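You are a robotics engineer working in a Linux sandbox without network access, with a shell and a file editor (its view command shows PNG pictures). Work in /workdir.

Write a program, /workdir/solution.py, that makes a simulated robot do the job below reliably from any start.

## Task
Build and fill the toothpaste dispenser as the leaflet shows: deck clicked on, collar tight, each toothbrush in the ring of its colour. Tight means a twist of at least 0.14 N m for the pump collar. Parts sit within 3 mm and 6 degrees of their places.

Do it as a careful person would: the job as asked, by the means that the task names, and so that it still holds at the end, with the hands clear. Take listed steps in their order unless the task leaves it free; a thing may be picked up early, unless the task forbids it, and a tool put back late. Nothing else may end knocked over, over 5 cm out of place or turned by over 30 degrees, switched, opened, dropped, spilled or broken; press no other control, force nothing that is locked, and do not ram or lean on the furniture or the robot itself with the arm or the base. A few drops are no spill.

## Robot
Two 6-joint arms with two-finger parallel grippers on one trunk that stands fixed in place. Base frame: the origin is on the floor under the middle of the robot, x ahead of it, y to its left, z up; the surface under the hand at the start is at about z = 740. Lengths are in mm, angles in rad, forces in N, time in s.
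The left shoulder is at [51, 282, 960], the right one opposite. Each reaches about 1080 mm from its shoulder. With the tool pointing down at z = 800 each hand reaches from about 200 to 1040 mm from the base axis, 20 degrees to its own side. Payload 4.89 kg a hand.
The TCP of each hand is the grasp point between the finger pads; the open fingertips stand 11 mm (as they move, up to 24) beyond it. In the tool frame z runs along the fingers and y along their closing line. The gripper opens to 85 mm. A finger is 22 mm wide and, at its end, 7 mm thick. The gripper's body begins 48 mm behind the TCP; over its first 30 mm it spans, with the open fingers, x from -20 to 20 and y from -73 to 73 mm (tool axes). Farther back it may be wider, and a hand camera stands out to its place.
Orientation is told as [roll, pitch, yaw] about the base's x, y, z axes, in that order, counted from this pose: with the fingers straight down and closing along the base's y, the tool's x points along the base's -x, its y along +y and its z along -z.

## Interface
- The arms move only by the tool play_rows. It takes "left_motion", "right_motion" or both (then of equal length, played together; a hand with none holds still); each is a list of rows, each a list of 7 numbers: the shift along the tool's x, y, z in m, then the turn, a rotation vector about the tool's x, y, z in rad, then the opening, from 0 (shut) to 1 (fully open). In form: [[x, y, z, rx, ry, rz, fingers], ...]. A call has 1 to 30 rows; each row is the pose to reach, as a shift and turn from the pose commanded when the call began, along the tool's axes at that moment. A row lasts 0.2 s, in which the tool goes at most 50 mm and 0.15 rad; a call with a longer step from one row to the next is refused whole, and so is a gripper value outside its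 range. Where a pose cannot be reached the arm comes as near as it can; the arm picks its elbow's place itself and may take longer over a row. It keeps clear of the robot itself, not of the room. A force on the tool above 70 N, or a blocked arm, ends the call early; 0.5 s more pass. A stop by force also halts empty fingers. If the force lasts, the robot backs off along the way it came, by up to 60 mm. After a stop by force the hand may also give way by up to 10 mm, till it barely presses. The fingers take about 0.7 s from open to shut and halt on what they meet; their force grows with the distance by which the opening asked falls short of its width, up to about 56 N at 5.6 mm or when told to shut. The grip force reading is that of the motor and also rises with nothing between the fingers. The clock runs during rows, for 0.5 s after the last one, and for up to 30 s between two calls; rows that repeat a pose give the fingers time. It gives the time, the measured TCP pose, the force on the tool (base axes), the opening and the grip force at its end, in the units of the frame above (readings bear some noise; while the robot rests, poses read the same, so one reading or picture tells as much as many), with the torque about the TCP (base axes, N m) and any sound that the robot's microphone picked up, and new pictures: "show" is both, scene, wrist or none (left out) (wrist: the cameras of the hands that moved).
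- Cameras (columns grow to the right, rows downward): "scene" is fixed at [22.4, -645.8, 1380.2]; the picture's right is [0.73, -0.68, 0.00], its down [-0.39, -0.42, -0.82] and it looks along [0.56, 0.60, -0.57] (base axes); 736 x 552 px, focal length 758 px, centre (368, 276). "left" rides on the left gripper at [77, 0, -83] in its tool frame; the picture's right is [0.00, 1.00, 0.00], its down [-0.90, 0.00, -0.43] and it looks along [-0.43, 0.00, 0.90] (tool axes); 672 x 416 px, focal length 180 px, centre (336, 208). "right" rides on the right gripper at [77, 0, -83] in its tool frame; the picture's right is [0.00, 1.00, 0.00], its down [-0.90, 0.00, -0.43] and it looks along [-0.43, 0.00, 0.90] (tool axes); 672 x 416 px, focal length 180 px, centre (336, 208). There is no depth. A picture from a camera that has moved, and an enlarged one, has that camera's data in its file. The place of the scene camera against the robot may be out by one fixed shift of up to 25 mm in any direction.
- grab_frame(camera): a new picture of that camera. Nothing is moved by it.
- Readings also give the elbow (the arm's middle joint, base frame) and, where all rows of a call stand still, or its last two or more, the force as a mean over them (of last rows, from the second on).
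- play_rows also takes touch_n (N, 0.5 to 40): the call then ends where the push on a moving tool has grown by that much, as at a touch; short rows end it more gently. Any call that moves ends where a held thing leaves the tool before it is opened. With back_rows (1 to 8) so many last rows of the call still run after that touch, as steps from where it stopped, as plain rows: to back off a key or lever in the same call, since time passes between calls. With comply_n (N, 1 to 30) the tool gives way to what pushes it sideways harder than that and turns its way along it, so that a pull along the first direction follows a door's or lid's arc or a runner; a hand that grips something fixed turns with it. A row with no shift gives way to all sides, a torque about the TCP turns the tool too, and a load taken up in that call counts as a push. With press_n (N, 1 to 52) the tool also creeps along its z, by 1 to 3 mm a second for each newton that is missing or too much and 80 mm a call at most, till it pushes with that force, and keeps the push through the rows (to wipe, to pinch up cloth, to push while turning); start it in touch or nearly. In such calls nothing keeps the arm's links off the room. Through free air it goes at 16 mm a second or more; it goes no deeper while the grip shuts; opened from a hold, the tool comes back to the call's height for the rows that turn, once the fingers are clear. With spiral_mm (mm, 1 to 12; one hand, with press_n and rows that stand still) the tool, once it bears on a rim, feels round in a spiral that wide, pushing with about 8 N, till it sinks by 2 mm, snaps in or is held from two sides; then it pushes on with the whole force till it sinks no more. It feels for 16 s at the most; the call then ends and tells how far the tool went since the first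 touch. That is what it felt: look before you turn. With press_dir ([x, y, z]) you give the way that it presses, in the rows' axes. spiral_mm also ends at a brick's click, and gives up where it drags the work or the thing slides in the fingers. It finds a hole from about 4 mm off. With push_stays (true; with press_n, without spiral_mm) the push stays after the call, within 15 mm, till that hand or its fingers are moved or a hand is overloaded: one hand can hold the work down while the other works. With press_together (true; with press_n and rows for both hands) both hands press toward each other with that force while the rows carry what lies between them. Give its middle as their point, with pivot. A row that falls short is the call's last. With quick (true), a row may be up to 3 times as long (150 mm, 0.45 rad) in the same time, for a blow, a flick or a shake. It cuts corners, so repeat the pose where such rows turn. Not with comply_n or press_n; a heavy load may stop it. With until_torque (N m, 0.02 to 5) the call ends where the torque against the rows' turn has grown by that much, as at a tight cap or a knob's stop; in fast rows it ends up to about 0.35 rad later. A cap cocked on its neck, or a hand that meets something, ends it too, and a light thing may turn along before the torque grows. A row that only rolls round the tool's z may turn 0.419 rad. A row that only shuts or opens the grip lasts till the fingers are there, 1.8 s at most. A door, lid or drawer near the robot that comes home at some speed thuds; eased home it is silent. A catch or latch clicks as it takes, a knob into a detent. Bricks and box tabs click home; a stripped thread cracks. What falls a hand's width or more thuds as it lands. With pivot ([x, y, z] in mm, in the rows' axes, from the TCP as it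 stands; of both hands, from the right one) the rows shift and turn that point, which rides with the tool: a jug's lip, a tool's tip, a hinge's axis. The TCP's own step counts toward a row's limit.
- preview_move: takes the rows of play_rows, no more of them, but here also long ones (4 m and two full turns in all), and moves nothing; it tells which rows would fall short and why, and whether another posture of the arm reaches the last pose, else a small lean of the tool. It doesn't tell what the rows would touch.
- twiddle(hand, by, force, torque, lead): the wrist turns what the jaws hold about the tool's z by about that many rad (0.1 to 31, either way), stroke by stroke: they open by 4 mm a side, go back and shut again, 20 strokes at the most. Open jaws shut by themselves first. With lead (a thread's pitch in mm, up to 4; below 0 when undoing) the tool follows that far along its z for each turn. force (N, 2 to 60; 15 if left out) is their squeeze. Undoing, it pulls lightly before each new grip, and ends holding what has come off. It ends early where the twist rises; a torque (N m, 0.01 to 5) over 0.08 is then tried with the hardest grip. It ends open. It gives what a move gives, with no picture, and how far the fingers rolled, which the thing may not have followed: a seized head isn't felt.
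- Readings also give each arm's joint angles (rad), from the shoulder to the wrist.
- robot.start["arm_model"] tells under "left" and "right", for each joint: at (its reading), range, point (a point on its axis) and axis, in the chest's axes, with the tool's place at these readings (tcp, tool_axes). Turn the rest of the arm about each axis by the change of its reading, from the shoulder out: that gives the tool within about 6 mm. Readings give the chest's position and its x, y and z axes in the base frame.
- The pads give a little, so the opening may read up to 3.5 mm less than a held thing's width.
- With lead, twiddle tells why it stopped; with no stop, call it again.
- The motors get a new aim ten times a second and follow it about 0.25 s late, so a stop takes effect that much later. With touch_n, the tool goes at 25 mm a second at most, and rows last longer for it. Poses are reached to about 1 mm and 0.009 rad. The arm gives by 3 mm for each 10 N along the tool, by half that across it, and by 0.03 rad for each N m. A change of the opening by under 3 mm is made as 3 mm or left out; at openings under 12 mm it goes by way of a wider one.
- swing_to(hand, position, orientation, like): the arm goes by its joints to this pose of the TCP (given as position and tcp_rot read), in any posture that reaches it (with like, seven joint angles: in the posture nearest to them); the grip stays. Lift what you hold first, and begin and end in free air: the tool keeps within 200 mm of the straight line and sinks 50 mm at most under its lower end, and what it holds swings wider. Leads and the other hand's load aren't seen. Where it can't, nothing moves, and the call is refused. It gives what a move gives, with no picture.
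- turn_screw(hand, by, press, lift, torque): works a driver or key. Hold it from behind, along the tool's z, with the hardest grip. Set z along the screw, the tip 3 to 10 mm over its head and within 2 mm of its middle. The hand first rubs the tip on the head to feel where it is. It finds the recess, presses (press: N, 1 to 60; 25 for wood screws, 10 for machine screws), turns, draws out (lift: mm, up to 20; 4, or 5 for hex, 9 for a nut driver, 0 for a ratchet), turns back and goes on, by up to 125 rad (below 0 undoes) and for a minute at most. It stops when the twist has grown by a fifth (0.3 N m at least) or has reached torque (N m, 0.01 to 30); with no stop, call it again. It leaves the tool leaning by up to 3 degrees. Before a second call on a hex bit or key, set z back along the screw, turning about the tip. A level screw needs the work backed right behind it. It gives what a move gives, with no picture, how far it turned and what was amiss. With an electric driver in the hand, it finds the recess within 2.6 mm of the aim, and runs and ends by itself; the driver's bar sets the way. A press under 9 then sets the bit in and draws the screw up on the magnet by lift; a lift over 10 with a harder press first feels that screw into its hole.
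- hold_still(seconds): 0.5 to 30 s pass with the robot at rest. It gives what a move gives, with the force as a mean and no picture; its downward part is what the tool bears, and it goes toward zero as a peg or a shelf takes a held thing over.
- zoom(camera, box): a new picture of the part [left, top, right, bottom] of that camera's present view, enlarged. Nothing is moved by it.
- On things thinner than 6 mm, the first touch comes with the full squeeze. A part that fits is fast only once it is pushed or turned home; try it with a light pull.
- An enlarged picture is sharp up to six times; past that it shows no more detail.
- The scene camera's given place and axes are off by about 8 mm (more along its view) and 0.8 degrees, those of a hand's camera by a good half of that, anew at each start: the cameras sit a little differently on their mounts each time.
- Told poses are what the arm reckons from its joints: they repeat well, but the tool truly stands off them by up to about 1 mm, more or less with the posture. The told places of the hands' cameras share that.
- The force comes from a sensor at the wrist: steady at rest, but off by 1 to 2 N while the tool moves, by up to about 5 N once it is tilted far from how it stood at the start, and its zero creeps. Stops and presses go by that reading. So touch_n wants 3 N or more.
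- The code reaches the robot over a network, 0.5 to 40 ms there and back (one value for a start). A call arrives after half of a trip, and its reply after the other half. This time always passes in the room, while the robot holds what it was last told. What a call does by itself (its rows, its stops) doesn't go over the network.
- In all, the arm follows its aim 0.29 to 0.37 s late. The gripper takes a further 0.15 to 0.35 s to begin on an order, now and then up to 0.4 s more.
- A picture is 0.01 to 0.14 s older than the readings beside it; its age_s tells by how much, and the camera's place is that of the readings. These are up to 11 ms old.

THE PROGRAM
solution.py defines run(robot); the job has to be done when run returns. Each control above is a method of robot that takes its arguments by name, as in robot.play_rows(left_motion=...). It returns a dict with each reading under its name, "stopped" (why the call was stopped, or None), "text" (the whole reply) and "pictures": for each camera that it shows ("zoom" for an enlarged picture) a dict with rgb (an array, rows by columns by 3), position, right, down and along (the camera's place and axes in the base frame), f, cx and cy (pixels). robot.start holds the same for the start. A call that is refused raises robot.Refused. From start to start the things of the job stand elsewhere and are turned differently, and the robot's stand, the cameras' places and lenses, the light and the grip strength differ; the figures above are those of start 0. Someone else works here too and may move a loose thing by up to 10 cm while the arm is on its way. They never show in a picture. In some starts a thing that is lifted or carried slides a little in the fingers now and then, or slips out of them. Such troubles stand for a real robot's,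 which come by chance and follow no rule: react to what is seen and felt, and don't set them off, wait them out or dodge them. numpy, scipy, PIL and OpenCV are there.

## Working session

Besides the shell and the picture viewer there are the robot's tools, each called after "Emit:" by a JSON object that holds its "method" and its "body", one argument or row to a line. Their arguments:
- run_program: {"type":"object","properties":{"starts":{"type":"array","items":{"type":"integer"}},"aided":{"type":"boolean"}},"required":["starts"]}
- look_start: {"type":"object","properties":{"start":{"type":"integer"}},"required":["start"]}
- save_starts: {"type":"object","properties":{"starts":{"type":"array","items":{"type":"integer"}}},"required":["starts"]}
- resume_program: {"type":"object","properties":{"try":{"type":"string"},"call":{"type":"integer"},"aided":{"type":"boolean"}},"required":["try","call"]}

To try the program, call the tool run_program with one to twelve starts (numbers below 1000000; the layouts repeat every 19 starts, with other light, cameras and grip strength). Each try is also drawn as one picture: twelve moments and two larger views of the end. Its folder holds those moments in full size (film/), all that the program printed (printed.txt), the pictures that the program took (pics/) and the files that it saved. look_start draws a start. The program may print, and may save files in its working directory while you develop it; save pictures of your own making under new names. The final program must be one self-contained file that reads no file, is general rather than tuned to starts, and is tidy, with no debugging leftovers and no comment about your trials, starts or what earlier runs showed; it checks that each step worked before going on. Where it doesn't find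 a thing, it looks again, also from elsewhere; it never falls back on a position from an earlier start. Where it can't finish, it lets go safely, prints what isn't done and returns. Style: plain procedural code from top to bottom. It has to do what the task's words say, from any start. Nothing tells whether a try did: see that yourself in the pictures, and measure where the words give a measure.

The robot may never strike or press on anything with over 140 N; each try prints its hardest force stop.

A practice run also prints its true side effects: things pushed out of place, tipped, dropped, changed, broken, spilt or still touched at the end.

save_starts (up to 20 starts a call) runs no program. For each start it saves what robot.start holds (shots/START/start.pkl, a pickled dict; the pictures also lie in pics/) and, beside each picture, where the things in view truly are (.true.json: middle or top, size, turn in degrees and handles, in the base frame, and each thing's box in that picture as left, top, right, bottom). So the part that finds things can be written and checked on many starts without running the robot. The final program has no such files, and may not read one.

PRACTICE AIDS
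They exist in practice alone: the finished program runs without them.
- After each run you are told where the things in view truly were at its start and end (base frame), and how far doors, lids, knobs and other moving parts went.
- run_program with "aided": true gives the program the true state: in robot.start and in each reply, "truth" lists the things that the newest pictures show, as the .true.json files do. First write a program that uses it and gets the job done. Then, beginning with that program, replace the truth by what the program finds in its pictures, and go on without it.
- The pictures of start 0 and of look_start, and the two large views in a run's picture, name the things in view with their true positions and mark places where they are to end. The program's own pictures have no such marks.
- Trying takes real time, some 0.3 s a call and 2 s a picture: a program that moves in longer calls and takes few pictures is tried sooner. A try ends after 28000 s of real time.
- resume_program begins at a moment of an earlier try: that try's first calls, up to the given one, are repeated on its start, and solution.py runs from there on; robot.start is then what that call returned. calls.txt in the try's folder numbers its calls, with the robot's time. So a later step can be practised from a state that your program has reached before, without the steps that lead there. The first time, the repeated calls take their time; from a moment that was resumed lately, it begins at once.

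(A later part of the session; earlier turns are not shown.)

```bash
cd /workdir && cat dev/build.sh && dev/build.sh dev/none.py && wc -l solution.py && cat src/00_head.py src/50_arm.py src/60_plan.py
```

```text
#!/bin/bash
# dev/build.sh [main]  -> debug build ; dev/build.sh final -> clean build
cd /workdir
if [ "$1" = final ]; then cat src/*.py | grep -v '# DEBUG' > solution.py; else cat src/*.py dev/dbg.py $1 > solution.py; fi
python3 -m py_compile solution.py && rm -rf __pycache__; wc -l solution.py
2207 solution.py
2207 solution.py
"""Builds and fills the toothpaste dispenser with two arms and their wrist cameras.

Lengths are in mm. A pose is a 4 x 4 matrix in the base frame. A part's own frame has its
origin in the middle of its foot, z up and y toward the back, as it sits in the dispenser.
"""
import functools
import itertools

import cv2
import numpy as np
from scipy.optimize import least_squares
from scipy.spatial.transform import Rotation

TABLE = 740.0
HANDS = ("left", "right")
SIDE = {"left": 1, "right": -1}
OTHER = {"left": "right", "right": "left"}
UP = np.array([0.0, 0.0, 1.0])


# ---------------------------------------------------------------- poses

def shift(x=0.0, y=0.0, z=0.0):
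    pose = np.eye(4)
    pose[:3, 3] = x, y, z
    return pose


def turn(axis, degrees):
    i, j = {"x": (1, 2), "y": (2, 0), "z": (0, 1)}[axis]
    c, s = np.cos(np.radians(degrees)), np.sin(np.radians(degrees))
    pose = np.eye(4)
    pose[i, i], pose[i, j], pose[j, i], pose[j, j] = c, -s, s, c
    return pose


def inverse(pose):
    return np.linalg.inv(pose)


def apply(pose, points):
    return np.asarray(points, float) @ pose[:3, :3].T + pose[:3, 3]


def nudged(pose, step, pivot):
    """The pose shifted by step[:3] and turned by the rotation vector step[3:] about pivot."""
    motion = np.eye(4)
    motion[:3, :3] = Rotation.from_rotvec(step[3:6]).as_matrix()
    motion[:3, 3] = pivot + step[:3] - motion[:3, :3] @ pivot
    return motion @ pose


def rotation_vector(pose):
    return Rotation.from_matrix(pose[:3, :3]).as_rotvec()


def heading(pose):
    return np.degrees(np.arctan2(pose[1, 0], pose[0, 0]))


def ground_plan(pose):
    """The place and heading of a pose, without its height and tilt."""
    return shift(*pose[:2, 3]) @ turn("z", heading(pose))


def tilted_like(pose, attitudes):
    """Whether a pose has about the same side up as one of the attitudes."""
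    return any(pose[2, :3] @ attitude[2, :3] > 0.99 for attitude in attitudes)


def angle_between(a, b):
    return np.degrees(np.arctan2(np.linalg.norm(np.cross(a, b)), np.dot(a, b)))


def unit(vectors):
    return vectors / np.maximum(np.linalg.norm(vectors, axis=-1, keepdims=True), 1e-12)


DOWN = turn("y", 180)



# ---------------------------------------------------------------- the arms and their grippers

UPPER_ARM, FOREARM, WRIST_ASIDE, WRIST_LINK, HAND_LENGTH = 425.0, 392.0, 134.0, 100.0, 242.0
OPEN = 85.0
BOWL = np.unique(lathe([(0, -65), (32, -56), (56, -32), (65, 0)], corners=10).reshape(-1, 3), axis=0)


def shoulder(hand):
    return np.array([60.0, 420.0 * SIDE[hand], 960.0])


def joints(hand, tool):
    """The six joint angles for a tool pose, elbow up, or None if it is out of reach."""
    side, pointing = SIDE[hand], tool[:3, 2]
    wrist = tool[:3, 3] - HAND_LENGTH * pointing - shoulder(hand)
    if wrist[0] < 150 or np.hypot(*wrist[:2]) < 220 or pointing[2] > -0.45:
        return None
    bearing = np.arctan2(wrist[1], wrist[0]) + side * np.arcsin(WRIST_ASIDE / np.hypot(*wrist[:2]))
    outward, aside = turn("z", np.degrees(bearing))[:3, :2].T
    link = unit(np.cross(pointing, aside))
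    end = wrist - WRIST_LINK * link
    out, up = end @ outward, end[2]
    stretch = (out ** 2 + up ** 2 - UPPER_ARM ** 2 - FOREARM ** 2) / (2 * UPPER_ARM * FOREARM)
    roll = side * np.arctan2(np.cross(link, tool[:3, 0]) @ pointing, -link @ tool[:3, 0])
    if stretch > 0.97 or abs(roll) > 3.02:
        return None
    elbow = np.arccos(stretch)
    lift = np.arctan2(out, up) - np.arctan2(FOREARM * np.sin(elbow), UPPER_ARM + FOREARM * stretch)
    return np.array([bearing, lift, elbow, np.arctan2(link @ outward, link[2]), np.arccos(-side * pointing @ aside), roll])


def posture(hand, angles):
    """The tool pose for the joint angles, and the arm's line from the elbow to the wrist."""
    side = SIDE[hand]
    bearing, lift, elbow, pitch, swing, roll = angles
    outward, aside = turn("z", np.degrees(bearing))[:3, :2].T
    upper, fore, link = (outward * np.sin(a) + UP * np.cos(a) for a in (lift, lift + elbow, pitch))
    pointing = -side * np.cos(swing) * aside + np.sin(swing) * np.cross(aside, link)
    across = np.cross(pointing, link) * np.sin(side * roll) - link * np.cos(roll)
    chain = shoulder(hand) + np.cumsum([UPPER_ARM * upper, FOREARM * fore, -side * WRIST_ASIDE * aside,
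                                        WRIST_LINK * link], axis=0)
    tool = shift(*(chain[-1] + HAND_LENGTH * pointing))
    tool[:3, :3] = np.c_[across, np.cross(pointing, across), pointing]
    return tool, chain


def fingertip(opening):
    """How far the fingertips stand beyond the TCP."""
    return np.sqrt(57.15 ** 2 - (opening / 2 - 5.5) ** 2) - 32.5


def gripper_boxes(opening):
    half, tip = opening / 2, fingertip(opening)
    finger = [(11, half, half + 7, tip - 38, tip), (11, half + 7, half + 14, tip - 38, tip - 6),
              (16, half, half + 15, tip - 60, tip - 36), (16, half + 15, half + 32, tip - 60, tip - 43),
              (20, 8, 55 + 18 * opening / OPEN, -90, tip - 60)]
    body = [(-20, 20, -42, 42, -98, -48), (-40, 40, -40, 40, -200, -96), (-54, -30, -17, 17, -122, -78),
            (40, 66, -14, 14, -142, -110), (64, 100, -16, 16, -120, -80)]
    return [(-x, x, *sorted((side * y0, side * y1)), z0, z1) for x, y0, y1, z0, z1 in finger for side in (-1, 1)] + body


@functools.cache
def gripper_model(opening):
    """What a wrist camera sees of its own gripper, a little enlarged."""
    return mesh([("black", box(*np.add(limits, [-1.5, 1.5, -0.7, 0.7, 0, 1.5]))) for limits in gripper_boxes(opening)[:11]])


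@functools.cache
def gripper_dots(opening):
    dots = []
    for limits in np.reshape(gripper_boxes(opening), (-1, 3, 2)):
        spacing = 4 if limits[2, 1] > -30 else 9
        lines = [np.linspace(low, high, int((high - low) / spacing) + 2) for low, high in limits]
        grid = np.stack(np.meshgrid(*lines), axis=-1).reshape(-1, 3)
        dots.append(grid[np.isclose(grid[:, :, None], limits).any((1, 2))])
    return np.concatenate(dots)


def arm_dots(hand, angles):
    """Dots on the underside of the forearm and the wrist."""
    chain = posture(hand, angles)[1]
    middles = np.concatenate([np.linspace(a, b, 8) for a, b in itertools.pairwise(chain)])
    return (middles[:, None] + BOWL).reshape(-1, 3)


def tool_pose(job, hand):
    pose = shift(*job["reading"][hand + "_position"])
    pose[:3, :3] = Rotation.from_euler("xyz", job["reading"][hand + "_tcp_rot"]).as_matrix()
    return pose @ DOWN


def line(start, end, pace=40.0):
    """Poses along the straight way between two poses, at most pace apart."""
    step = np.r_[end[:3, 3] - start[:3, 3], rotation_vector(end @ inverse(start))]
    count = int(max(np.linalg.norm(step[:3]) / pace, np.linalg.norm(step[3:]) / 0.13)) + 1
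    return [nudged(start, step * k / count, start[:3, 3]) for k in range(1, count + 1)]


def lag(job, hand):
    return np.linalg.norm((tool_pose(job, hand) - job["aim"][hand])[:3, 3])


def play(job, hand, poses, **options):
    """Sends a hand through the poses, one a row. Tells whether it came to the end."""
    for first in range(0, len(poses), 22):
        batch = poses[first:first + 22]
        steps = [inverse(job["aim"][hand]) @ pose for pose in batch]
        rows = [np.r_[step[:3, 3] / 1000, rotation_vector(step), job["opening"][hand] / OPEN].tolist() for step in steps]
        job["reading"], job["aim"][hand] = job["robot"].play_rows(**{hand + "_motion": rows}, **options), batch[-1]
        heard(job, hand)  # DEBUG
        job["clicked"] |= any(sound in job["reading"]["text"] for sound in ("snap", "click"))
        if job["reading"]["stopped"]:
            job["aim"][hand] = tool_pose(job, hand)
            return False
    if lag(job, hand) > 2 and "press_n" not in options:
        job["reading"] = job["robot"].hold_still(seconds=0.8)
    if (short := lag(job, hand)) > 2:
        note(job, "   lag", hand, (tool_pose(job, hand) - job["aim"][hand])[:3, 3])  # DEBUG
        job["aim"][hand] = tool_pose(job, hand)
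    return short < 12


def move(job, hand, goal, pace=40.0, **options):
    return play(job, hand, line(job["aim"][hand], goal, pace) + [goal], **options)


def rise(job, hand, height, pace=20.0):
    return move(job, hand, shift(z=height) @ job["aim"][hand], pace)


def set_fingers(job, hand, opening):
    """Opens or shuts the fingers. Gives the opening that they then read."""
    job["opening"][hand] = float(np.clip(opening, 0, OPEN))
    play(job, hand, [job["aim"][hand]] * 3)
    return job["reading"][hand + "_gripper_width"]


def settle(job, hand, goal, spot, tolerance=0.25):
    """Goes to a pose and trims it until a spot that rides with the tool is where it should be."""
    move(job, hand, goal, 10)
    for extra in (0, 0, 0.05, 0.1, 0.15):
        tool = tool_pose(job, hand)
        miss = np.r_[apply(goal, spot) - apply(tool, spot), rotation_vector(goal @ inverse(tool))]
        if np.abs(miss * (1, 1, 1, 40, 40, 80)).max() < tolerance + extra or np.linalg.norm(miss) > 4:
            return
        play(job, hand, [nudged(job["aim"][hand], 0.7 * miss, apply(tool, spot))] * 2)

# ---------------------------------------------------------------- room to move

MAP_CORNER = np.array([100.0, -1050.0])
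MAP_SIZE = np.array([1250, 1950])
MARGINS = (1, 3, 7, 14)
HOVER = 55.0
CRUISE = 95.0
LOOKOUT = 1070.0
RELEASE = 7.0
HOME_DEPTH = 38.0
PARKED = {hand: shift(300, 430 * SIDE[hand], 1130) @ DOWN for hand in HANDS}


def map_cells(points):
    return np.clip(np.rint(points[..., :2] - MAP_CORNER), 0, MAP_SIZE - 1).astype(np.int32)


def height_maps(job, *without):
    """The height of what stands on the table, mm by mm, once for each margin around the things."""
    faces = np.concatenate([apply(pose, MODELS[name]["faces"]) for name, pose in job["poses"].items() if name not in without]
                           or [np.zeros((0, 3, 3))])
    tops, cells = faces[:, :, 2].max(1), map_cells(faces)
    heights = np.full(MAP_SIZE[::-1], TABLE, np.float32)
    for k in np.argsort(tops):
        cv2.fillConvexPoly(heights, cells[k], max(float(tops[k]), TABLE))
    maps = []
    for margin in range(1, MARGINS[-1] + 1):
        heights = cv2.dilate(heights, cv2.getStructuringElement((cv2.MORPH_RECT, cv2.MORPH_CROSS)[margin % 2], (3, 3)))
        if margin in MARGINS:
            maps.append(heights)
    return np.dstack(maps)


def headroom(maps, points):
    """How far the points stay above everything, for each margin."""
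    cells = map_cells(points)
    return (points[:, 2:] - maps[cells[:, 1], cells[:, 0]]).min(0)


def stance_cost(maps, hand, tool, openings):
    """How awkward and how cramped a tool pose is; infinite if it cannot be taken."""
    angles = joints(hand, tool)
    if angles is None or abs(angles[5]) > 2.95:
        return np.inf
    dots = np.concatenate([arm_dots(hand, angles), *[apply(tool, gripper_dots(round(width))) for width in openings]])
    cramped = (np.inf, 4, 1.2, 0.3, 0)[(headroom(maps, dots) > 1).sum()]
    return cramped + (angle_between(tool[:3, 2], -UP) / 30) ** 2 + 6 * max(0.65 - angles[2], 0) + 0.1 * abs(angles[5])


def raised(hand, tool, height):
    """The tool pose lifted to at least a height, and drawn back if it is out of reach there."""
    lifted = shift(z=max(height - tool[2, 3], 0)) @ tool
    back = unit((shoulder(hand) - tool[:3, 3]) * (1, 1, 0))
    options = (shift(*(back * distance)) @ lifted for distance in range(0, 400, 10))
    return next((pose for pose in options if joints(hand, pose) is not None), None)


def swing(hand, start, end):
    """Poses along the way on which all joints turn evenly."""
    first, last = joints(hand, start), joints(hand, end)
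    rough = [posture(hand, angles)[0] for angles in np.linspace(first, last, 5)]
    count = 4 * max(len(line(a, b)) for a, b in itertools.pairwise(rough))
    shares = np.r_[0.4, np.arange(1, count), count - 0.4, count] / count
    return [posture(hand, first + share * (last - first))[0] for share in shares]


def route(job, hand, goal):
    """Poses that lead up, across and down to the goal, clear of everything, or None."""
    name, grip = job["held"][hand] or (None, None)
    maps, start = height_maps(job, name), job["aim"][hand]
    dots = gripper_dots(round(job["opening"][hand]))
    if name:
        dots = np.r_[dots, apply(grip, MODELS[name]["dots"])]

    def room(tool):
        angles = joints(hand, tool)
        return np.full(len(MARGINS), -np.inf) if angles is None else headroom(maps, np.r_[apply(tool, dots), arm_dots(hand, angles)])

    hanging = max(-(dots @ tool[2, :3]).min() for tool in (start, goal))
    for height in np.arange(max(min(start[2, 3], goal[2, 3]), TABLE + CRUISE + hanging), 1250, 20):
        a, b = raised(hand, start, height), raised(hand, goal, height)
        if a is None or b is None or joints(hand, goal) is None:
            return None
        up, across, down = line(start, a, 25), swing(hand, a, b), line(b, goal, 25)
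        if (all(room(tool)[-1] > 15 for tool in [a] + across)
                and all(room(tool)[-1] > 10 for p, q in itertools.pairwise(across) for tool in line(p, q, 15)[:-1])
                and all(room(tool)[0] >= min(room(end)[0] - 1, 0) for end, leg in ((start, up), (goal, down)) for tool in leg)):
            return up + across + down
    return None


def parked(job, hand):
    return np.linalg.norm((job["aim"][hand] - PARKED[hand])[:3, 3]) < 15


def hand_at_work(job):
    return min(HANDS, key=lambda hand: parked(job, hand))


def travel(job, hand, goal):
    """Parks the other arm and brings this one to the goal. Tells whether it got there."""
    other = OTHER[hand]
    if goal is None or not (goal is PARKED[hand] or parked(job, other) or travel(job, other, PARKED[other])):
        return False
    poses = route(job, hand, goal)
    if poses is None or not play(job, hand, poses + [goal] * 2):
        note(job, "   TRAVEL FAILED", hand, poses is None, six(goal))  # DEBUG
        return False
    return job["aim"][hand] is goal or move(job, hand, goal, 10)


# ---------------------------------------------------------------- where parts are held and where they go

def grasps(spot, width, depth, yaws, leans, drop=0.0, cost=0.0, flips=(0, 180)):
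    """Ways to hold a part about a spot, with the fingertips depth beyond it.

    At yaw 0 the fingers close along the part's y. The part is let go drop short of its seat.
    """
    return [{"tool": shift(*spot) @ turn("z", yaw) @ turn("y", lean) @ DOWN @ turn("z", flip) @ shift(z=depth - fingertip(width)),
             "width": width, "drop": drop, "cost": cost}
            for yaw in yaws for lean in leans for flip in flips]
< truncated lines 358-369 >
...0,))
               + grasps((0, -46, 15), 14, 7, (90,), (10, 20), drop=30, cost=2, flips=(180,))
               + grasps((0, -39.6, 20), 20.8, 8, (0,), (0,), drop=44, cost=4)),
    "deck": grasps((-3, 13, 26), 6, 6.5, (0,), (0,)),
    "collar": (grasps((0, 0, 9), 38, 6, ALL_ROUND, (0,), drop=5)
               + grasps((0, 0, 12), 38, 3, ALL_ROUND, (*LEANS[1:], -45, 45), drop=5, cost=2)),
    "soap holder": grasps((0, 0, 12), 62, 6, (90,), (0,), drop=2) + grasps((0, 0, 12), 62, 5, (90,), LEANS[1:3], drop=3, cost=2),
    "soap": grasps((0, 0, 16), 38, 6, (0,), (0,), drop=3.5) + grasps((0, 0, 16), 52, 6, (90,), (0,), drop=3.5),
    "tube": grasps((0, 0, 50), 35, 7, (90,), STEEP),
    **dict.fromkeys(BEAKERS, grasps((0, 0, 72), 54, 10, ALL_ROUND, LEANS) + grasps((0, 0, 66), 53.5, 8, (90,), STEEP)),
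    **dict.fromkeys(BRUSHES, grasps((0, 0, 171), 12, 11, (90,), (*LEANS, -38, 38))
                    + grasps((0, -4.5, 171), 14, 11, (0,), LEANS, drop=6, cost=4)
                    + grasps((0, 0, 168), 12, -6.5, (90,), (-45, 45), drop=8, cost=8)
                    + grasps((0, -4.5, 168), 14, -6.5, (-20, -10, 0, 10, 20), (-45, 45), drop=8, cost=8)),
}

# spots by which a part that lies awkwardly can be shifted: the axes to close along, the width and the depths
SPANS = {
    "pump": [*[((0, 0, z), "xy", 32, (8, 2, -5)) for z in (14, 38)], ((0, 0, 72), "o", 24, (6, 2))],
    "brush rest": [((0, 0, 36), "x", 6, (8, 0)), ((0, 0, 36), "y", 22, (6,)),
                   *[((x, 0, 7.5), axes, width, (5, 0)) for x in (-34, 34) for axes, width in (("y", 28), ("z", 15))]],
    "paddle": [((0, 0, 28.5), "x", 52, (0.9, -16)), ((0, 0, 28.5), "z", 57, (0.9, -14)), ((0, 0, 28.5), "y", 4.4, (-14,))],
    "drawer": [((0, 0, 15), "x", 56, (8, -4)), ((0, -44, 15), "x", 14, (8,)), ((0, 0, 15), "z", 30, (-12, -22))],
    "deck": [((x, 13, 26), "y", 6, (6, 2)) for x in (-25, -3, 20)],
    "collar": [((0, 0, 8.5), "o", 38, (6, 3)), ((0, 0, 8.5), "x", 38, (-2,)), ((0, 0, 8.5), "z", 17, (0, -10))],
    "soap holder": [((0, 0, 8), "x", 62, (5, -2)), ((0, 0, 8), "y", 50, (5, -2)), ((0, 0, 8), "z", 16, (-10,))],
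    "soap": [((0, 0, 12), axes, width, (7, 2)) for axes, width in (("x", 52), ("y", 38), ("z", 24))],
    "tube": [((0, 0, 50), "x", 35, (7,)), ((0, 0, 40), "o", 33, (7, 4)), ((0, 0, 95), "x", 42, (6,)), ((0, 0, 11), "o", 12, (6,))],
    **dict.fromkeys(BEAKERS, [((0, 0, 66), "o", 53.5, (8,)), ((0, 0, 14), "o", 46, (8,)), ((0, 16, 39), "z", 78, (10,))]),
    **dict.fromkeys(BRUSHES, [((0, 0, z), "o", width, (3.5, -4.5)) for z, width in ((14, 11), (40, 11), (65, 11), (100, 13), (143, 6))]),
}
CLOSINGS = {"x": [turn("z", 90)], "y": [np.eye(4)], "z": [turn("x", 90)], "o": [turn("z", yaw) for yaw in range(0, 180, 15)]}

# where the fingertips push a part home
PUSHES = {
    "pump": grasps((0, 0, 82), 12, 0, ALL_ROUND, (0,)) + grasps((0, 0, 82), 12, -1.5, ALL_ROUND, (-12, 12), cost=2),
    "paddle": grasps((0, 0, 57), 0, 0, (90,), (0,)) + grasps((0, 0, 57), 0, -0.4, (90,), (-12, 12), cost=2),
    "drawer": grasps((0, -61, 15), 0, 3, (90,), (0,)) + grasps((0, -57, 15), 0, 3, (0,), (0,), cost=1),
    "deck": grasps((-3, 13, 32), 0, 0, (90,), (0,)),
}

# where the fingers close round a part, once or twice, to square it in its seat, and how much wider they come
PINCHES = {"tube": [(grasps((0, 0, 152), 1.2, 5, (0,), LEANS[:3]), 48)],
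           "soap": [(grasps((0, 0, 18), width, 4.5, (yaw,), (0,)), 10) for width, yaw in ((52, 90), (38, 0))],
           **dict.fromkeys(BRUSHES, [(grasps((0, -4.5, 175), 12.6, 7, (0,), LEANS), 12)])}
CASE_WALLS = grasps((0, -61, 55), 4, 7, (0,), LEANS) + grasps((50, 61, 55), 4, 7, (0,), LEANS) + grasps((116, 0, 55), 4, 7, (90,), LEANS)


@functools.cache
def spare_grasps(name):
    """Grasps from all sides in which both pads meet a part and nothing else of the gripper does."""
    found = []
    for spot, axes, width, depths in SPANS[name]:
        limits = np.reshape(gripper_boxes(width + 5), (-1, 1, 3, 2))
        for closing, depth in itertools.product([closing for axis in axes for closing in CLOSINGS[axis]], depths):
            cost = 8 - depth / 4 + np.linalg.norm(spot - MODELS[name]["middle"]) / 20
            for grasp in grasps((0, 0, 0), width, depth, (0,), range(0, 360, 15), cost=cost):
                tool = shift(*spot) @ closing @ grasp["tool"]
                dots = apply(inverse(tool), MODELS[name]["dots"])
                between = dots[(np.abs(dots[:, 0]) < 11) & (dots[:, 2] < fingertip(width) - 1), 1]
                if (len(between) and np.ptp(between) > width - 2
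                        and not ((dots > limits[..., 0]) & (dots < limits[..., 1])).all(2).any()):
                    found.append({**grasp, "tool": tool})
    return found


def seat_on(parent, spot, depth, yaws, way=UP, snug=0, nose=(0, 0, 0)):
    """A part's place on its parent.

    The part is free depth along the way out, and a tight fit for the last snug mm. Its nose enters first.
    """
    return {"parent": parent, "poses": [shift(*spot) @ turn("z", yaw) for yaw in yaws], "depth": depth,
            "way": np.array(way), "snug": snug, "nose": nose}


def resting_place(pose, depth):
    return {**seat_on(None, None, depth, (), snug=5), "poses": [pose]}


ANY_TURN = range(0, 360, 15)
SEATS = {
    "pump": seat_on("case", (-76, -22, 4), 18, (0, 90, 180, 270), snug=14),
    "brush rest": seat_on("case", (-45, 40, 4), 8, (0, 180)),
    "paddle": seat_on("case", (-76, -56.05, 4), 58, (0,)),
    "drawer": seat_on("case", (60, -31, 4), 64, (0,), (0, -1, 0), nose=(0, 32, 0)),
    "deck": seat_on("case", (0, 0, 56), 30, (0,), snug=3, nose=(-76, -22, 0)),
    "collar": seat_on("pump", (0, 0, 64), 18, ANY_TURN, snug=7),
    "soap holder": seat_on("deck", (2, -28, DECK_TOP), 6, (0, 180)),
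    "soap": seat_on("soap holder", (0, 0, 4), 12, (0, 180)),
    **{name: seat_on("deck", (84, y, DECK_TOP), 7, ANY_TURN) for name, y in zip(BEAKERS, (31, -31))},
    "tube": seat_on("pump", (0, 0, 59.5), 23, (0, 180), snug=4),
    **{name: seat_on("deck", (x, RING_Y, -49), 61, (0,), snug=4) for name, x in RING_X.items()},
}

# the drawer's way in, told from its seat: off the table, nose up into the opening, nose down onto the sill, and level
THREADING = [shift(0, 32 - out, height) @ turn("x", tilt) @ shift(y=-32)
             for out, height, tilt in ((69, -4, 0), (68, 1.5, 4), (60.5, 1.5, 4), (60.5, -0.8, 2.2), (58, -0.8, 0), (55, -0.2, 0))]


def seat_poses(job, seat):
    """The poses in which a part is in a seat, and the way out of it."""
    parent = job["poses"].get(seat["parent"], np.eye(4))
    if seat["parent"] == "pump":
        parent = shift(*apply(parent, (0, 0, 80))) @ turn("z", heading(job["poses"]["case"])) @ shift(z=-80)
    return [parent @ pose for pose in seat["poses"]], parent[:3, :3] @ seat["way"]


def nearest(poses, pose):
    return max(poses, key=lambda other: np.sum(other[:3, :3] * pose[:3, :3]))


def own_seat(job, name):
    """The pose of a part in its seat, the way out of the seat, and how far out the part is."""
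    targets, way = seat_poses(job, SEATS[name])
    target = nearest(targets, job["poses"][name])
    return target, way, (job["poses"][name] - target)[:3, 3] @ way


def offset(name, a, b):
    """How far apart two poses of a part are, in mm and in degrees."""
    middle = MODELS[name]["middle"]
    turned = angle_between(a[:3, 2], b[:3, 2]) if name in ROUND else np.degrees(np.linalg.norm(rotation_vector(inverse(a) @ b)))
    return np.linalg.norm(apply(a, middle) - apply(b, middle)), turned


def ways_to_take(job, maps, pose, options):
    """Each hand and grasp that can take a part from a pose, with its cost and the opening to come with."""
    found = []
    for hand, grasp in itertools.product(HANDS, options):
        tool = pose @ grasp["tool"]
        if joints(hand, shift(z=HOVER) @ tool) is None:
            continue
        cost, opening = min((stance_cost(maps, hand, tool, (opening, grasp["width"])) + extra, opening)
                            for spare, extra in ((22, 0), (13, 0.5), (7, 1.5))
                            for opening in [min(grasp["width"] + spare, OPEN)])
        if cost < np.inf:
            crossing = max(-SIDE[hand] * tool[1, 3], 0) / 150
            doubt = sum(1.5 + 3 * (plan["grasp"] is grasp) for plan in job["failed"] if plan["hand"] == hand)
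            found.append({"hand": hand, "grasp": grasp, "opening": opening, "cost": cost + grasp["cost"] + crossing + doubt})
    return sorted(found, key=lambda plan: plan["cost"])


def best_transfer(job, maps, takes, seat):
    """The cheapest of the ways to take a part that also brings it into a seat, or None."""
    (targets, way), best = seat_poses(job, seat), None
    for take, target in itertools.product(takes, targets):
        if best and take["cost"] >= best["cost"]:
            break
        hand, grasp = take["hand"], take["grasp"]
        tool = target @ grasp["tool"]
        befores = [target @ step @ grasp["tool"] for step in THREADING[:2]] if seat is SEATS["drawer"] else [shift(z=seat["depth"] + 4) @ tool]
        if any(joints(hand, shift(z=35) @ pose) is None or stance_cost(maps, hand, pose, (grasp["width"],)) == np.inf for pose in befores):
            continue
        cost = take["cost"] + stance_cost(maps, hand, shift(*(way * grasp["drop"])) @ tool, (grasp["width"], grasp["width"] + RELEASE))
        if cost < (best["cost"] if best else np.inf):
            best = {**take, "seat": seat, "target": target, "cost": cost}
    return best


def direct_transfer(job, maps, name, pose):
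    return best_transfer(job, maps, ways_to_take(job, maps, pose, GRASPS[name]), SEATS[name])


def floor_plan(case):
    """Dots on the table under the case, and in front of it where the drawer and the fingers pass."""
    areas = [itertools.product(range(-120, 121, 5), range(-65, 66, 5), [0]), itertools.product(range(22, 99, 4), range(-160, -64, 4), [0])]
    return apply(case, list(itertools.chain(*areas)))


def case_site(job):
    """The pose nearest to its present one in which the case leaves room for the drawer, within reach."""
    case, maps = job["poses"]["case"], height_maps(job, "case", *(set(SEATS) - set(BRUSHES)))
    plan = floor_plan(np.eye(4))
    before = shift(z=35) @ SEATS["drawer"]["poses"][0] @ THREADING[1] @ GRASPS["drawer"][0]["tool"]
    moves = itertools.product(range(-96, 97, 6), range(-96, 97, 6), range(-24, 25, 4))
    for x, y, yaw in sorted(moves, key=lambda step: np.linalg.norm(np.multiply(step, (1, 1, 2)))):
        moved = any((x, y, yaw))
        site = case @ shift(x, y) @ turn("z", yaw) if moved else case
        dots = apply(site, plan)
        if (headroom(maps, dots)[int(moved)] > -2 and inside(job["table"], dots).min() > 0
                and min(stance_cost(maps, hand, site @ before, (14,)) for hand in HANDS) < 2 - 0.5 * moved):
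            return site
    return case


def free_space(maps, table, areas):
    """How far each place is from the table's edge, from the things on it and from areas that are to stay clear."""
    free = cv2.rectangle(np.zeros(maps.shape[:2], np.uint8), *map_cells(table + [[12], [-12]]), 1, -1)
    free[maps[:, :, -1] > TABLE + 0.5] = 0
    for area in areas:
        cv2.fillConvexPoly(free, cv2.convexHull(map_cells(area)), 0)
    return cv2.distanceTransform(free, cv2.DIST_L2, 3)


def free_spots(job, space, name, attitude):
    """A few poses on the bare table for a part in a given attitude and turn, the nearest first."""
    spots = np.stack(np.meshgrid(*[np.arange(*limits, 15) for limits in job["table"].T], [0]), axis=-1).reshape(-1, 3)
    middle = apply(attitude, MODELS[name]["middle"]) * (1, 1, 0)
    corners = apply(attitude, MODELS[name]["extremes"]) - middle
    hull = corners[cv2.convexHull(corners[:, :2].astype(np.float32), returnPoints=False)[:, 0]]
    outline = np.concatenate([*np.linspace(hull, np.roll(hull, 1, axis=0), 25), *np.linspace(0, hull, 8)])
    room = np.min([space[tuple(map_cells(spots + point).T[::-1])] for point in outline], axis=0)
    detour = sum(np.linalg.norm((spots - job["poses"][other][:3, 3])[:, :2], axis=1) for other in (name, "case"))
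    cost, poses = np.where(room > 6, detour - 4 * np.minimum(room, 35), np.inf), []
    while cost.min() < np.inf and len(poses) < 7:
        spot = spots[cost.argmin()]
        cost[np.linalg.norm(spots - spot, axis=1) < 110] = np.inf
        poses.append(shift(*(spot - middle)) @ attitude)
    return poses


def stopovers(job, space, name, attitudes):
    """Seats in which a part can be put down for the time being, on the table or in its block, and their costs."""
    found = [(resting_place(pose, 5), 1 + rank / 2) for attitude in attitudes for yaw in range(0, 360, 45)
             for rank, pose in enumerate(free_spots(job, space, name, turn("z", yaw) @ attitude))]
    if name in job["homes"]:
        found += [(resting_place(job["homes"][name] @ turn("z", yaw), HOME_DEPTH), 1)
                  for yaw in range(0, 360, 30 if name in BRUSHES else 180)]
    return found


def best_stopover(job, name, *clear):
    """The first move on the cheapest way by which a part gets to its seat after being put down elsewhere, or None.

    If there are areas to clear, any place outside them will do. So does any free place for a part that leans on something.
    """
    maps, pose = height_maps(job, name), job["poses"][name]
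    space = free_space(maps, job["table"], [floor_plan(job["poses"]["case"]), *clear])
    options, stable = GRASPS[name] + spare_grasps(name), ATTITUDES[name] + FALLEN[name]
    takes = ways_to_take(job, maps, pose, options)
    diagonal = [{"hand": hand, "grasp": grasp} for hand in HANDS for grasp in options
                if abs(grasp["tool"][:3, 1]).max() > 0.96 and abs(grasp["tool"][:3, 2]).max() < 0.72]
    leaning = [] if tilted_like(pose, [np.eye(4), *stable]) else [lying(name, inverse(ground_plan(pose)) @ pose, 3)]
    for attitudes, holds in ((ATTITUDES[name], takes), (stable, takes + diagonal), (leaning, takes)):
        if not (takes and (stops := stopovers(job, space, name, attitudes))):
            continue
        costs = np.array([[stance_cost(maps, hold["hand"], seat["poses"][0] @ hold["grasp"]["tool"], (hold["grasp"]["width"] + RELEASE,))
                           + hold["grasp"]["cost"] + extra for hold in holds] for seat, extra in stops])
        lasts = [direct_transfer(job, maps, name, seat["poses"][0]) for seat, _ in stops]
        onward = np.array([[last["cost"] if last else 100 if clear or attitudes is leaning else np.inf] for last in lasts])
        for _ in range(3):
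            onward = np.minimum(onward, (costs + (costs + onward).min(0)).min(1, keepdims=True))
        totals = (costs + onward)[:, :len(takes)] + [take["cost"] for take in takes]
        if totals.min() < np.inf:
            stop, take = np.unravel_index(totals.argmin(), totals.shape)
            return {**takes[take], "seat": stops[stop][0], "target": stops[stop][0]["poses"][0]}
    return None
```

```bash
cd /workdir && cat src/80_handle.py
```

```text
# ---------------------------------------------------------------- taking and placing

GIVE = np.array([0.2, 0.2, 0.48])
SEARCH = [radius * np.array([np.cos(angle), np.sin(angle)])
          for radius, count in ((0, 2), (0.6, 5), (1.3, 9)) for angle in np.arange(count) * 2.4 + np.pi]


def force_on(job, hand):
    return np.array(job["reading"][hand + "_contact_force"])


def ease_off(job, hand, idle):
    """Takes the load off a hand until its force reads as it did when idle."""
    for _ in range(4):
        job["aim"][hand] = tool = tool_pose(job, hand)
        load = (force_on(job, hand) - idle) @ tool[:3, :3]
        if np.linalg.norm(load) < 2.5:
            return
        move(job, hand, tool @ shift(*(load * GIVE)), 8)


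def press_down(job, hand, force):
    """Pushes down ever harder up to a force, until the tool sinks no more, then eases off."""
    idle = force_on(job, hand)
    for share in (0.4, 0.7, 1, 1, 1):
        aim, before = job["aim"][hand], tool_pose(job, hand)
        play(job, hand, [aim] * 9, press_n=share * force, comply_n=3, press_dir=(-aim[2, :3]).tolist())
        note(job, "pressed", force_on(job, hand), (tool_pose(job, hand) - before)[:3, 3])  # DEBUG
        if job["reading"]["stopped"] or share == 1 and (before - tool_pose(job, hand))[2, 3] < 0.7:
            break
    ease_off(job, hand, idle)


def advance(job, hand, way, length):
    """Feels ahead against the way, slowly at both ends. Tells whether nothing was met."""
    start = job["aim"][hand]
    steps = [step for k, step in enumerate(np.arange(1.2, length, 1.2)) if step < 5 or step > length - 5 or k % 3 == 0]
    return play(job, hand, [shift(*(-way * step)) @ start for step in [*steps, length]], touch_n=4)


def withdraw(job, hand):
    """Lifts the hand off, and opens it wide on the way."""
    rise(job, hand, 45, 10)
    job["opening"][hand] = OPEN
    rise(job, hand, 20, 6)


def holding(job, hand):
    """Whether the fingers still have the part between them. If not, it has to be looked for."""
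    if job["held"][hand] and job["reading"][hand + "_gripper_width"] < job["opening"][hand] + 1.2:
        name, grip = job["held"][hand]
        pose = tool_pose(job, hand) @ grip
        fall = max(headroom(height_maps(job, name), apply(pose, MODELS[name]["dots"]))[0], 0)
        job["poses"][name], job["held"][hand] = shift(z=-fall) @ pose, None
        job["lost"].add(name)
        job["jolted"] |= "tube" in job["built"] and np.linalg.norm((pose - job["poses"]["tube"])[:2, 3]) < 200
        withdraw(job, hand)
    return job["held"][hand] is not None


def let_go(job, hand):
    """Opens the fingers a little and lifts the hand off."""
    name, grip = job["held"][hand]
    job["held"][hand] = None
    set_pose(job, name, tool_pose(job, hand) @ grip)
    set_fingers(job, hand, job["reading"][hand + "_gripper_width"] + RELEASE)
    withdraw(job, hand)


def centred(grip, grasp):
    """A part's pose in the hand once the fingers have closed on it, which centres and squares it between them."""
    miss = grip @ grasp["tool"]
    return shift(miss[0, 3], 0, miss[2, 3]) @ turn("y", np.degrees(rotation_vector(miss)[1])) @ inverse(grasp["tool"])


def take(job, name, plan):
    """Grips a part and lifts it, unless it is no longer where it was. Tells whether the hand holds it."""
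    hand, grasp = plan["hand"], plan["grasp"]
    squeeze = 6 if name in ("tube", *BEAKERS) else 12
    lies_flat = any(np.allclose(job["poses"][name][2], attitude[2], rtol=0.001, atol=0.02) for attitude in FALLEN[name])
    slacks = [STANDING] if lies_flat else [STANDING, LOOSE]

    def still_there(tolerance):
        believed = job["poses"][name]
        return measure(job, hand, name, *slacks) and max(offset(name, believed, job["poses"][name])) < tolerance

    if not travel(job, hand, shift(z=HOVER) @ job["poses"][name] @ grasp["tool"]):
        job["failed"].append(plan)
        return False
    if not still_there(8):
        return False
    tool = job["poses"][name] @ grasp["tool"]
    if stance_cost(height_maps(job, name), hand, shift(z=0.5) @ tool, (plan["opening"], grasp["width"])) == np.inf:
        return False
    set_fingers(job, hand, plan["opening"])
    run_up = 35 * unit(UP - tool[2, 1] * tool[:3, 1])
    settle(job, hand, shift(*run_up) @ tool, np.zeros(3), 0.7)
    if move(job, hand, shift(*-run_up) @ job["aim"][hand], 4, touch_n=6) and still_there(5):
        width = set_fingers(job, hand, grasp["width"] - squeeze)
        note(job, "gripped", name, width, job["reading"][hand + "_gripper_force"], force_on(job, hand))  # DEBUG
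        job["taken at"] = tool_pose(job, hand)
        if job["opening"][hand] + 1.5 < width < grasp["width"] + 3 and move(job, hand, shift(z=10) @ job["aim"][hand], 3, touch_n=7):
            job["held"][hand] = name, centred(inverse(job["taken at"]) @ job["poses"][name], grasp)
            rise(job, hand, HOVER - 10, 12)
            return holding(job, hand)
        move(job, hand, job["taken at"], 3, touch_n=12)
        set_fingers(job, hand, plan["opening"])
    job["lost"].add(name)
    job["failed"].append(plan)
    withdraw(job, hand)
    return False


def measure_seat(job, hand, seat):
    """Corrects the pose of what a seat belongs to. Tells how well that was seen, if it is still about where it was."""
    if seat["parent"] is None:
        return 1.0
    found = measure(job, hand, "deck" if "deck" in job["built"] else "case", STANDING, tries=32)
    if found and seat["parent"] not in ("case", "deck"):
        measure(job, hand, seat["parent"], SEATED)
        job["lost"].discard(seat["parent"])
    return found


def remaining(job, plan):
    """The tool pose that puts the held part in its seat, the way out of the seat, and how far out the part is."""
    targets, way = seat_poses(job, plan["seat"])
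    target, grip = nearest(targets, plan["target"]), job["held"][plan["hand"]][1]
    return target @ inverse(grip), way, (tool_pose(job, plan["hand"]) @ grip - target)[:3, 3] @ way


def feel_in(job, plan):
    """Feels the held part down into its seat, trying a little aside where it meets the rim. Tells whether it went in."""
    hand, seat = plan["hand"], plan["seat"]
    drop = plan["grasp"]["drop"] if seat["parent"] else 0
    for aside in SEARCH:
        if not (holding(job, hand) and (seat is SEATS["deck"] or measure_seat(job, hand, seat))):
            return False
        measure_grip(job, hand)
        (goal, way, left), grip = remaining(job, plan), job["held"][hand][1]
        note(job, "insert", job["held"][hand][0], aside, "left", round(left, 2), "off", (tool_pose(job, hand) @ grip - goal @ grip)[:3, 3])  # DEBUG
        if left < max(drop, seat["snug"]) + 2:
            return True
        out = min(left, seat["depth"]) + 2.5
        if out > left:
            move(job, hand, shift(*(way * (out - left))) @ job["aim"][hand])
        across = unit(np.cross(way, goal[:3, 1]))
        step = np.r_[way * out + aside @ [np.cross(across, way), across], 0.007 * aside[0] * UP]
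        settle(job, hand, nudged(goal, step, apply(goal @ grip, seat["nose"])), apply(grip, seat["nose"]))
        advance(job, hand, way, out - (drop or -1.5))
    return False


def grip_afresh(job, plan):
    """Sets the drawer down before its opening and grips it again, level and at a known height. Tells whether it is held."""
    hand, grasp, shut = plan["hand"], plan["grasp"], job["opening"][plan["hand"]]
    stand = own_seat(job, "drawer")[0] @ THREADING[0]
    if not feel_in(job, {**plan, "seat": resting_place(stand, 8), "target": stand}):
        return False
    job["held"][hand], job["poses"]["drawer"] = None, stand
    set_fingers(job, hand, grasp["width"] + RELEASE)
    settle(job, hand, stand @ grasp["tool"], np.zeros(3), 0.4)
    if not measure(job, hand, "drawer", STANDING):
        withdraw(job, hand)
        return False
    set_fingers(job, hand, shut)
    job["held"][hand] = "drawer", centred(inverse(tool_pose(job, hand)) @ job["poses"]["drawer"], grasp)
    return rise(job, hand, 4, 3) and holding(job, hand)


def slide_in(job, plan):
    """Leads the held drawer over the sill and along its runners, checking that the case stays behind. Tells whether it went in."""
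    hand, seat, drop = plan["hand"], plan["seat"], plan["grasp"]["drop"]
    if not (measure_seat(job, hand, seat) and grip_afresh(job, plan) and (clear := measure_seat(job, hand, seat))):
        return False
    (target, way, _), grip = own_seat(job, "drawer"), job["held"][hand][1]
    tools = [target @ step @ inverse(grip) for step in THREADING[1:]]
    settle(job, hand, tools[0], apply(grip, seat["nose"]))
    trim = job["aim"][hand] @ inverse(tools[0])
    for tool in tools[1:]:
        move(job, hand, trim @ tool, 1.2, touch_n=8)
        note(job, "thread", six(inverse(tool @ grip @ shift(y=32)) @ tool_pose(job, hand) @ grip @ shift(y=32)), force_on(job, hand))  # DEBUG
    for _ in range(5):
        if not holding(job, hand):
            break
        if measure_seat(job, hand, seat) < 0.7 * clear:
            job["lost"].add("case")
            break
        left = remaining(job, plan)[2]
        note(job, "insert drawer [0 0] left", round(left, 2), "off", (tool_pose(job, hand) @ grip - own_seat(job, "drawer")[0])[:3, 3])  # DEBUG
        if not drop + 2 < left < seat["depth"] - 3:
            return left <= drop + 2
        advance(job, hand, way, min(left - drop, 26))
    return False


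def bring(job, plan):
    """Carries the held part to the mouth of its seat. Tells whether it got there."""
    hand, seat = plan["hand"], plan["seat"]
    measure_grip(job, hand)
    if seat is SEATS["deck"]:
        # from right above, the deck would hide the case
        ahead = job["poses"]["case"][:3, 1] * np.sign(job["poses"]["case"][0, 1])
        if not (travel(job, hand, shift(*(70 * UP - 130 * ahead)) @ remaining(job, plan)[0]) and measure_seat(job, hand, seat)):
            return False
    goal, way, _ = remaining(job, plan)
    return travel(job, hand, shift(*(way * (seat["depth"] + 5) + 12 * UP)) @ goal)


def transfer(job, name, plan):
    """Takes a part and puts it into the seat of a plan, or else back."""
    hand = plan["hand"]
    note(job, "=== transfer", name, hand, round(plan["cost"], 1), plan["opening"], six(plan["grasp"]["tool"]), plan["seat"]["parent"])  # DEBUG
    if not take(job, name, plan):
        return
    origin, job["held askew"] = job["taken at"] @ job["held"][hand][1], plan["grasp"]["cost"] > 0
    if name in HOMES:
        job["homes"].setdefault(name, origin)
    back = {**plan, "seat": resting_place(origin, HOME_DEPTH if name in HOMES else 5), "target": origin}
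    for attempt in (plan, plan, back):
        insert = slide_in if attempt["seat"] is SEATS["drawer"] else feel_in
        if bring(job, attempt) and insert(job, attempt):
            if attempt["seat"] is SEATS["deck"]:
                press_down(job, hand, 35)
                measure_grip(job, hand)
                note(job, "left", remaining(job, plan)[2])  # DEBUG
            let_go(job, hand)
        if not holding(job, hand):
            return
        job["failed"].append(plan)
        _, way, left = remaining(job, attempt)
        move(job, hand, shift(*(way * max(attempt["seat"]["depth"] + 5 - left, 0))) @ job["aim"][hand], 8)
        find_lost(job)


def put_aside(job, name, *clear):
    """Puts a part down elsewhere, to be looked at afresh if it had toppled. Tells whether there was a way to."""
    toppled = not tilted_like(job["poses"][name], [np.eye(4), *ATTITUDES[name]])
    plan = best_stopover(job, name, *clear)
    if plan:
        transfer(job, name, plan)
        if toppled and plan["seat"]["depth"] < HOME_DEPTH:
            job["lost"].add(name)
    return plan is not None


def easiest(job, options, openings, *stances):
    """The hand and the one of the grasps that best suit all (maps, pose of the part) stances, or two Nones."""
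    choices = [(sum(stance_cost(maps, hand, pose @ grasp["tool"], np.add(grasp["width"], openings)) for maps, pose in stances)
                + grasp["cost"] + parked(job, hand), hand, grasp) for hand in HANDS for grasp in options
               if all(joints(hand, shift(z=35) @ pose @ grasp["tool"]) is not None for _, pose in stances)]
    return min([(np.inf, None, None), *choices], key=lambda choice: choice[0])[1:]


def slide_case(job, site):
    """Takes the case by a wall and slides it to a site, unless it is no longer where it was. Tells whether there was a way to."""
    believed, after = job["poses"]["case"], {**job, "poses": dict(job["poses"])}
    set_pose(after, "case", site)
    hand, grasp = easiest(job, CASE_WALLS, (16,), (height_maps(job), believed), (height_maps(after), site))
    note(job, "=== slide case", hand, six(inverse(believed) @ site))  # DEBUG
    if (hand and travel(job, hand, shift(z=35) @ believed @ grasp["tool"]) and measure(job, hand, "case", STANDING)
            and max(offset("case", believed, job["poses"]["case"])) < 5):
        tool = job["poses"]["case"] @ grasp["tool"]
        set_fingers(job, hand, 20)
        if move(job, hand, shift(z=25) @ tool, 10) and move(job, hand, tool, 4, touch_n=6) and 1.5 < set_fingers(job, hand, 0) < 7:
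            grip = inverse(tool_pose(job, hand)) @ job["poses"]["case"]
            move(job, hand, site @ grasp["tool"], 3, touch_n=12)
            set_pose(job, "case", shift(z=TABLE) @ ground_plan(tool_pose(job, hand) @ grip))
        set_fingers(job, hand, 20)
        withdraw(job, hand)
        measure(job, hand, "case", STANDING)
    return hand is not None


def lying_in(job, area):
    """The loose parts that reach into an area, which is given by dots on the table."""
    return [name for name in SEATS if name not in job["built"]
            and headroom(height_maps({"poses": {name: job["poses"][name]}}), area)[1] < -2]


def make_room(job, name):
    """Puts the highest of the loose parts around a part aside. Tells whether there was one."""
    around = lathe([(radius, TABLE) for radius in range(20, 121, 10)], *middle_of(job, name)[:2], 64).reshape(-1, 3)
    neighbours = sorted(lying_in(job, around), key=lambda other: -middle_of(job, other)[2])
    cleared = any(put_aside(job, other, around) for other in neighbours if other not in (name, *HOMES))
    if cleared and name not in job["built"]:
        job["lost"].add(name)
    return cleared


def move_toward_seat(job, name):
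    """Makes the next move that brings a part nearer to its seat. Tells whether there was one."""
    if name == "drawer":
        site = case_site(job)
        stays = site is job["poses"]["case"]
        if obstacles := [other for other in lying_in(job, floor_plan(site)) if other != name or not stays]:
            return any(put_aside(job, other, floor_plan(site)) for other in obstacles)
        if not stays:
            return slide_case(job, site)
    if plan := direct_transfer(job, height_maps(job, name), name, job["poses"][name]):
        transfer(job, name, plan)
        return True
    return put_aside(job, name) or make_room(job, name)
```

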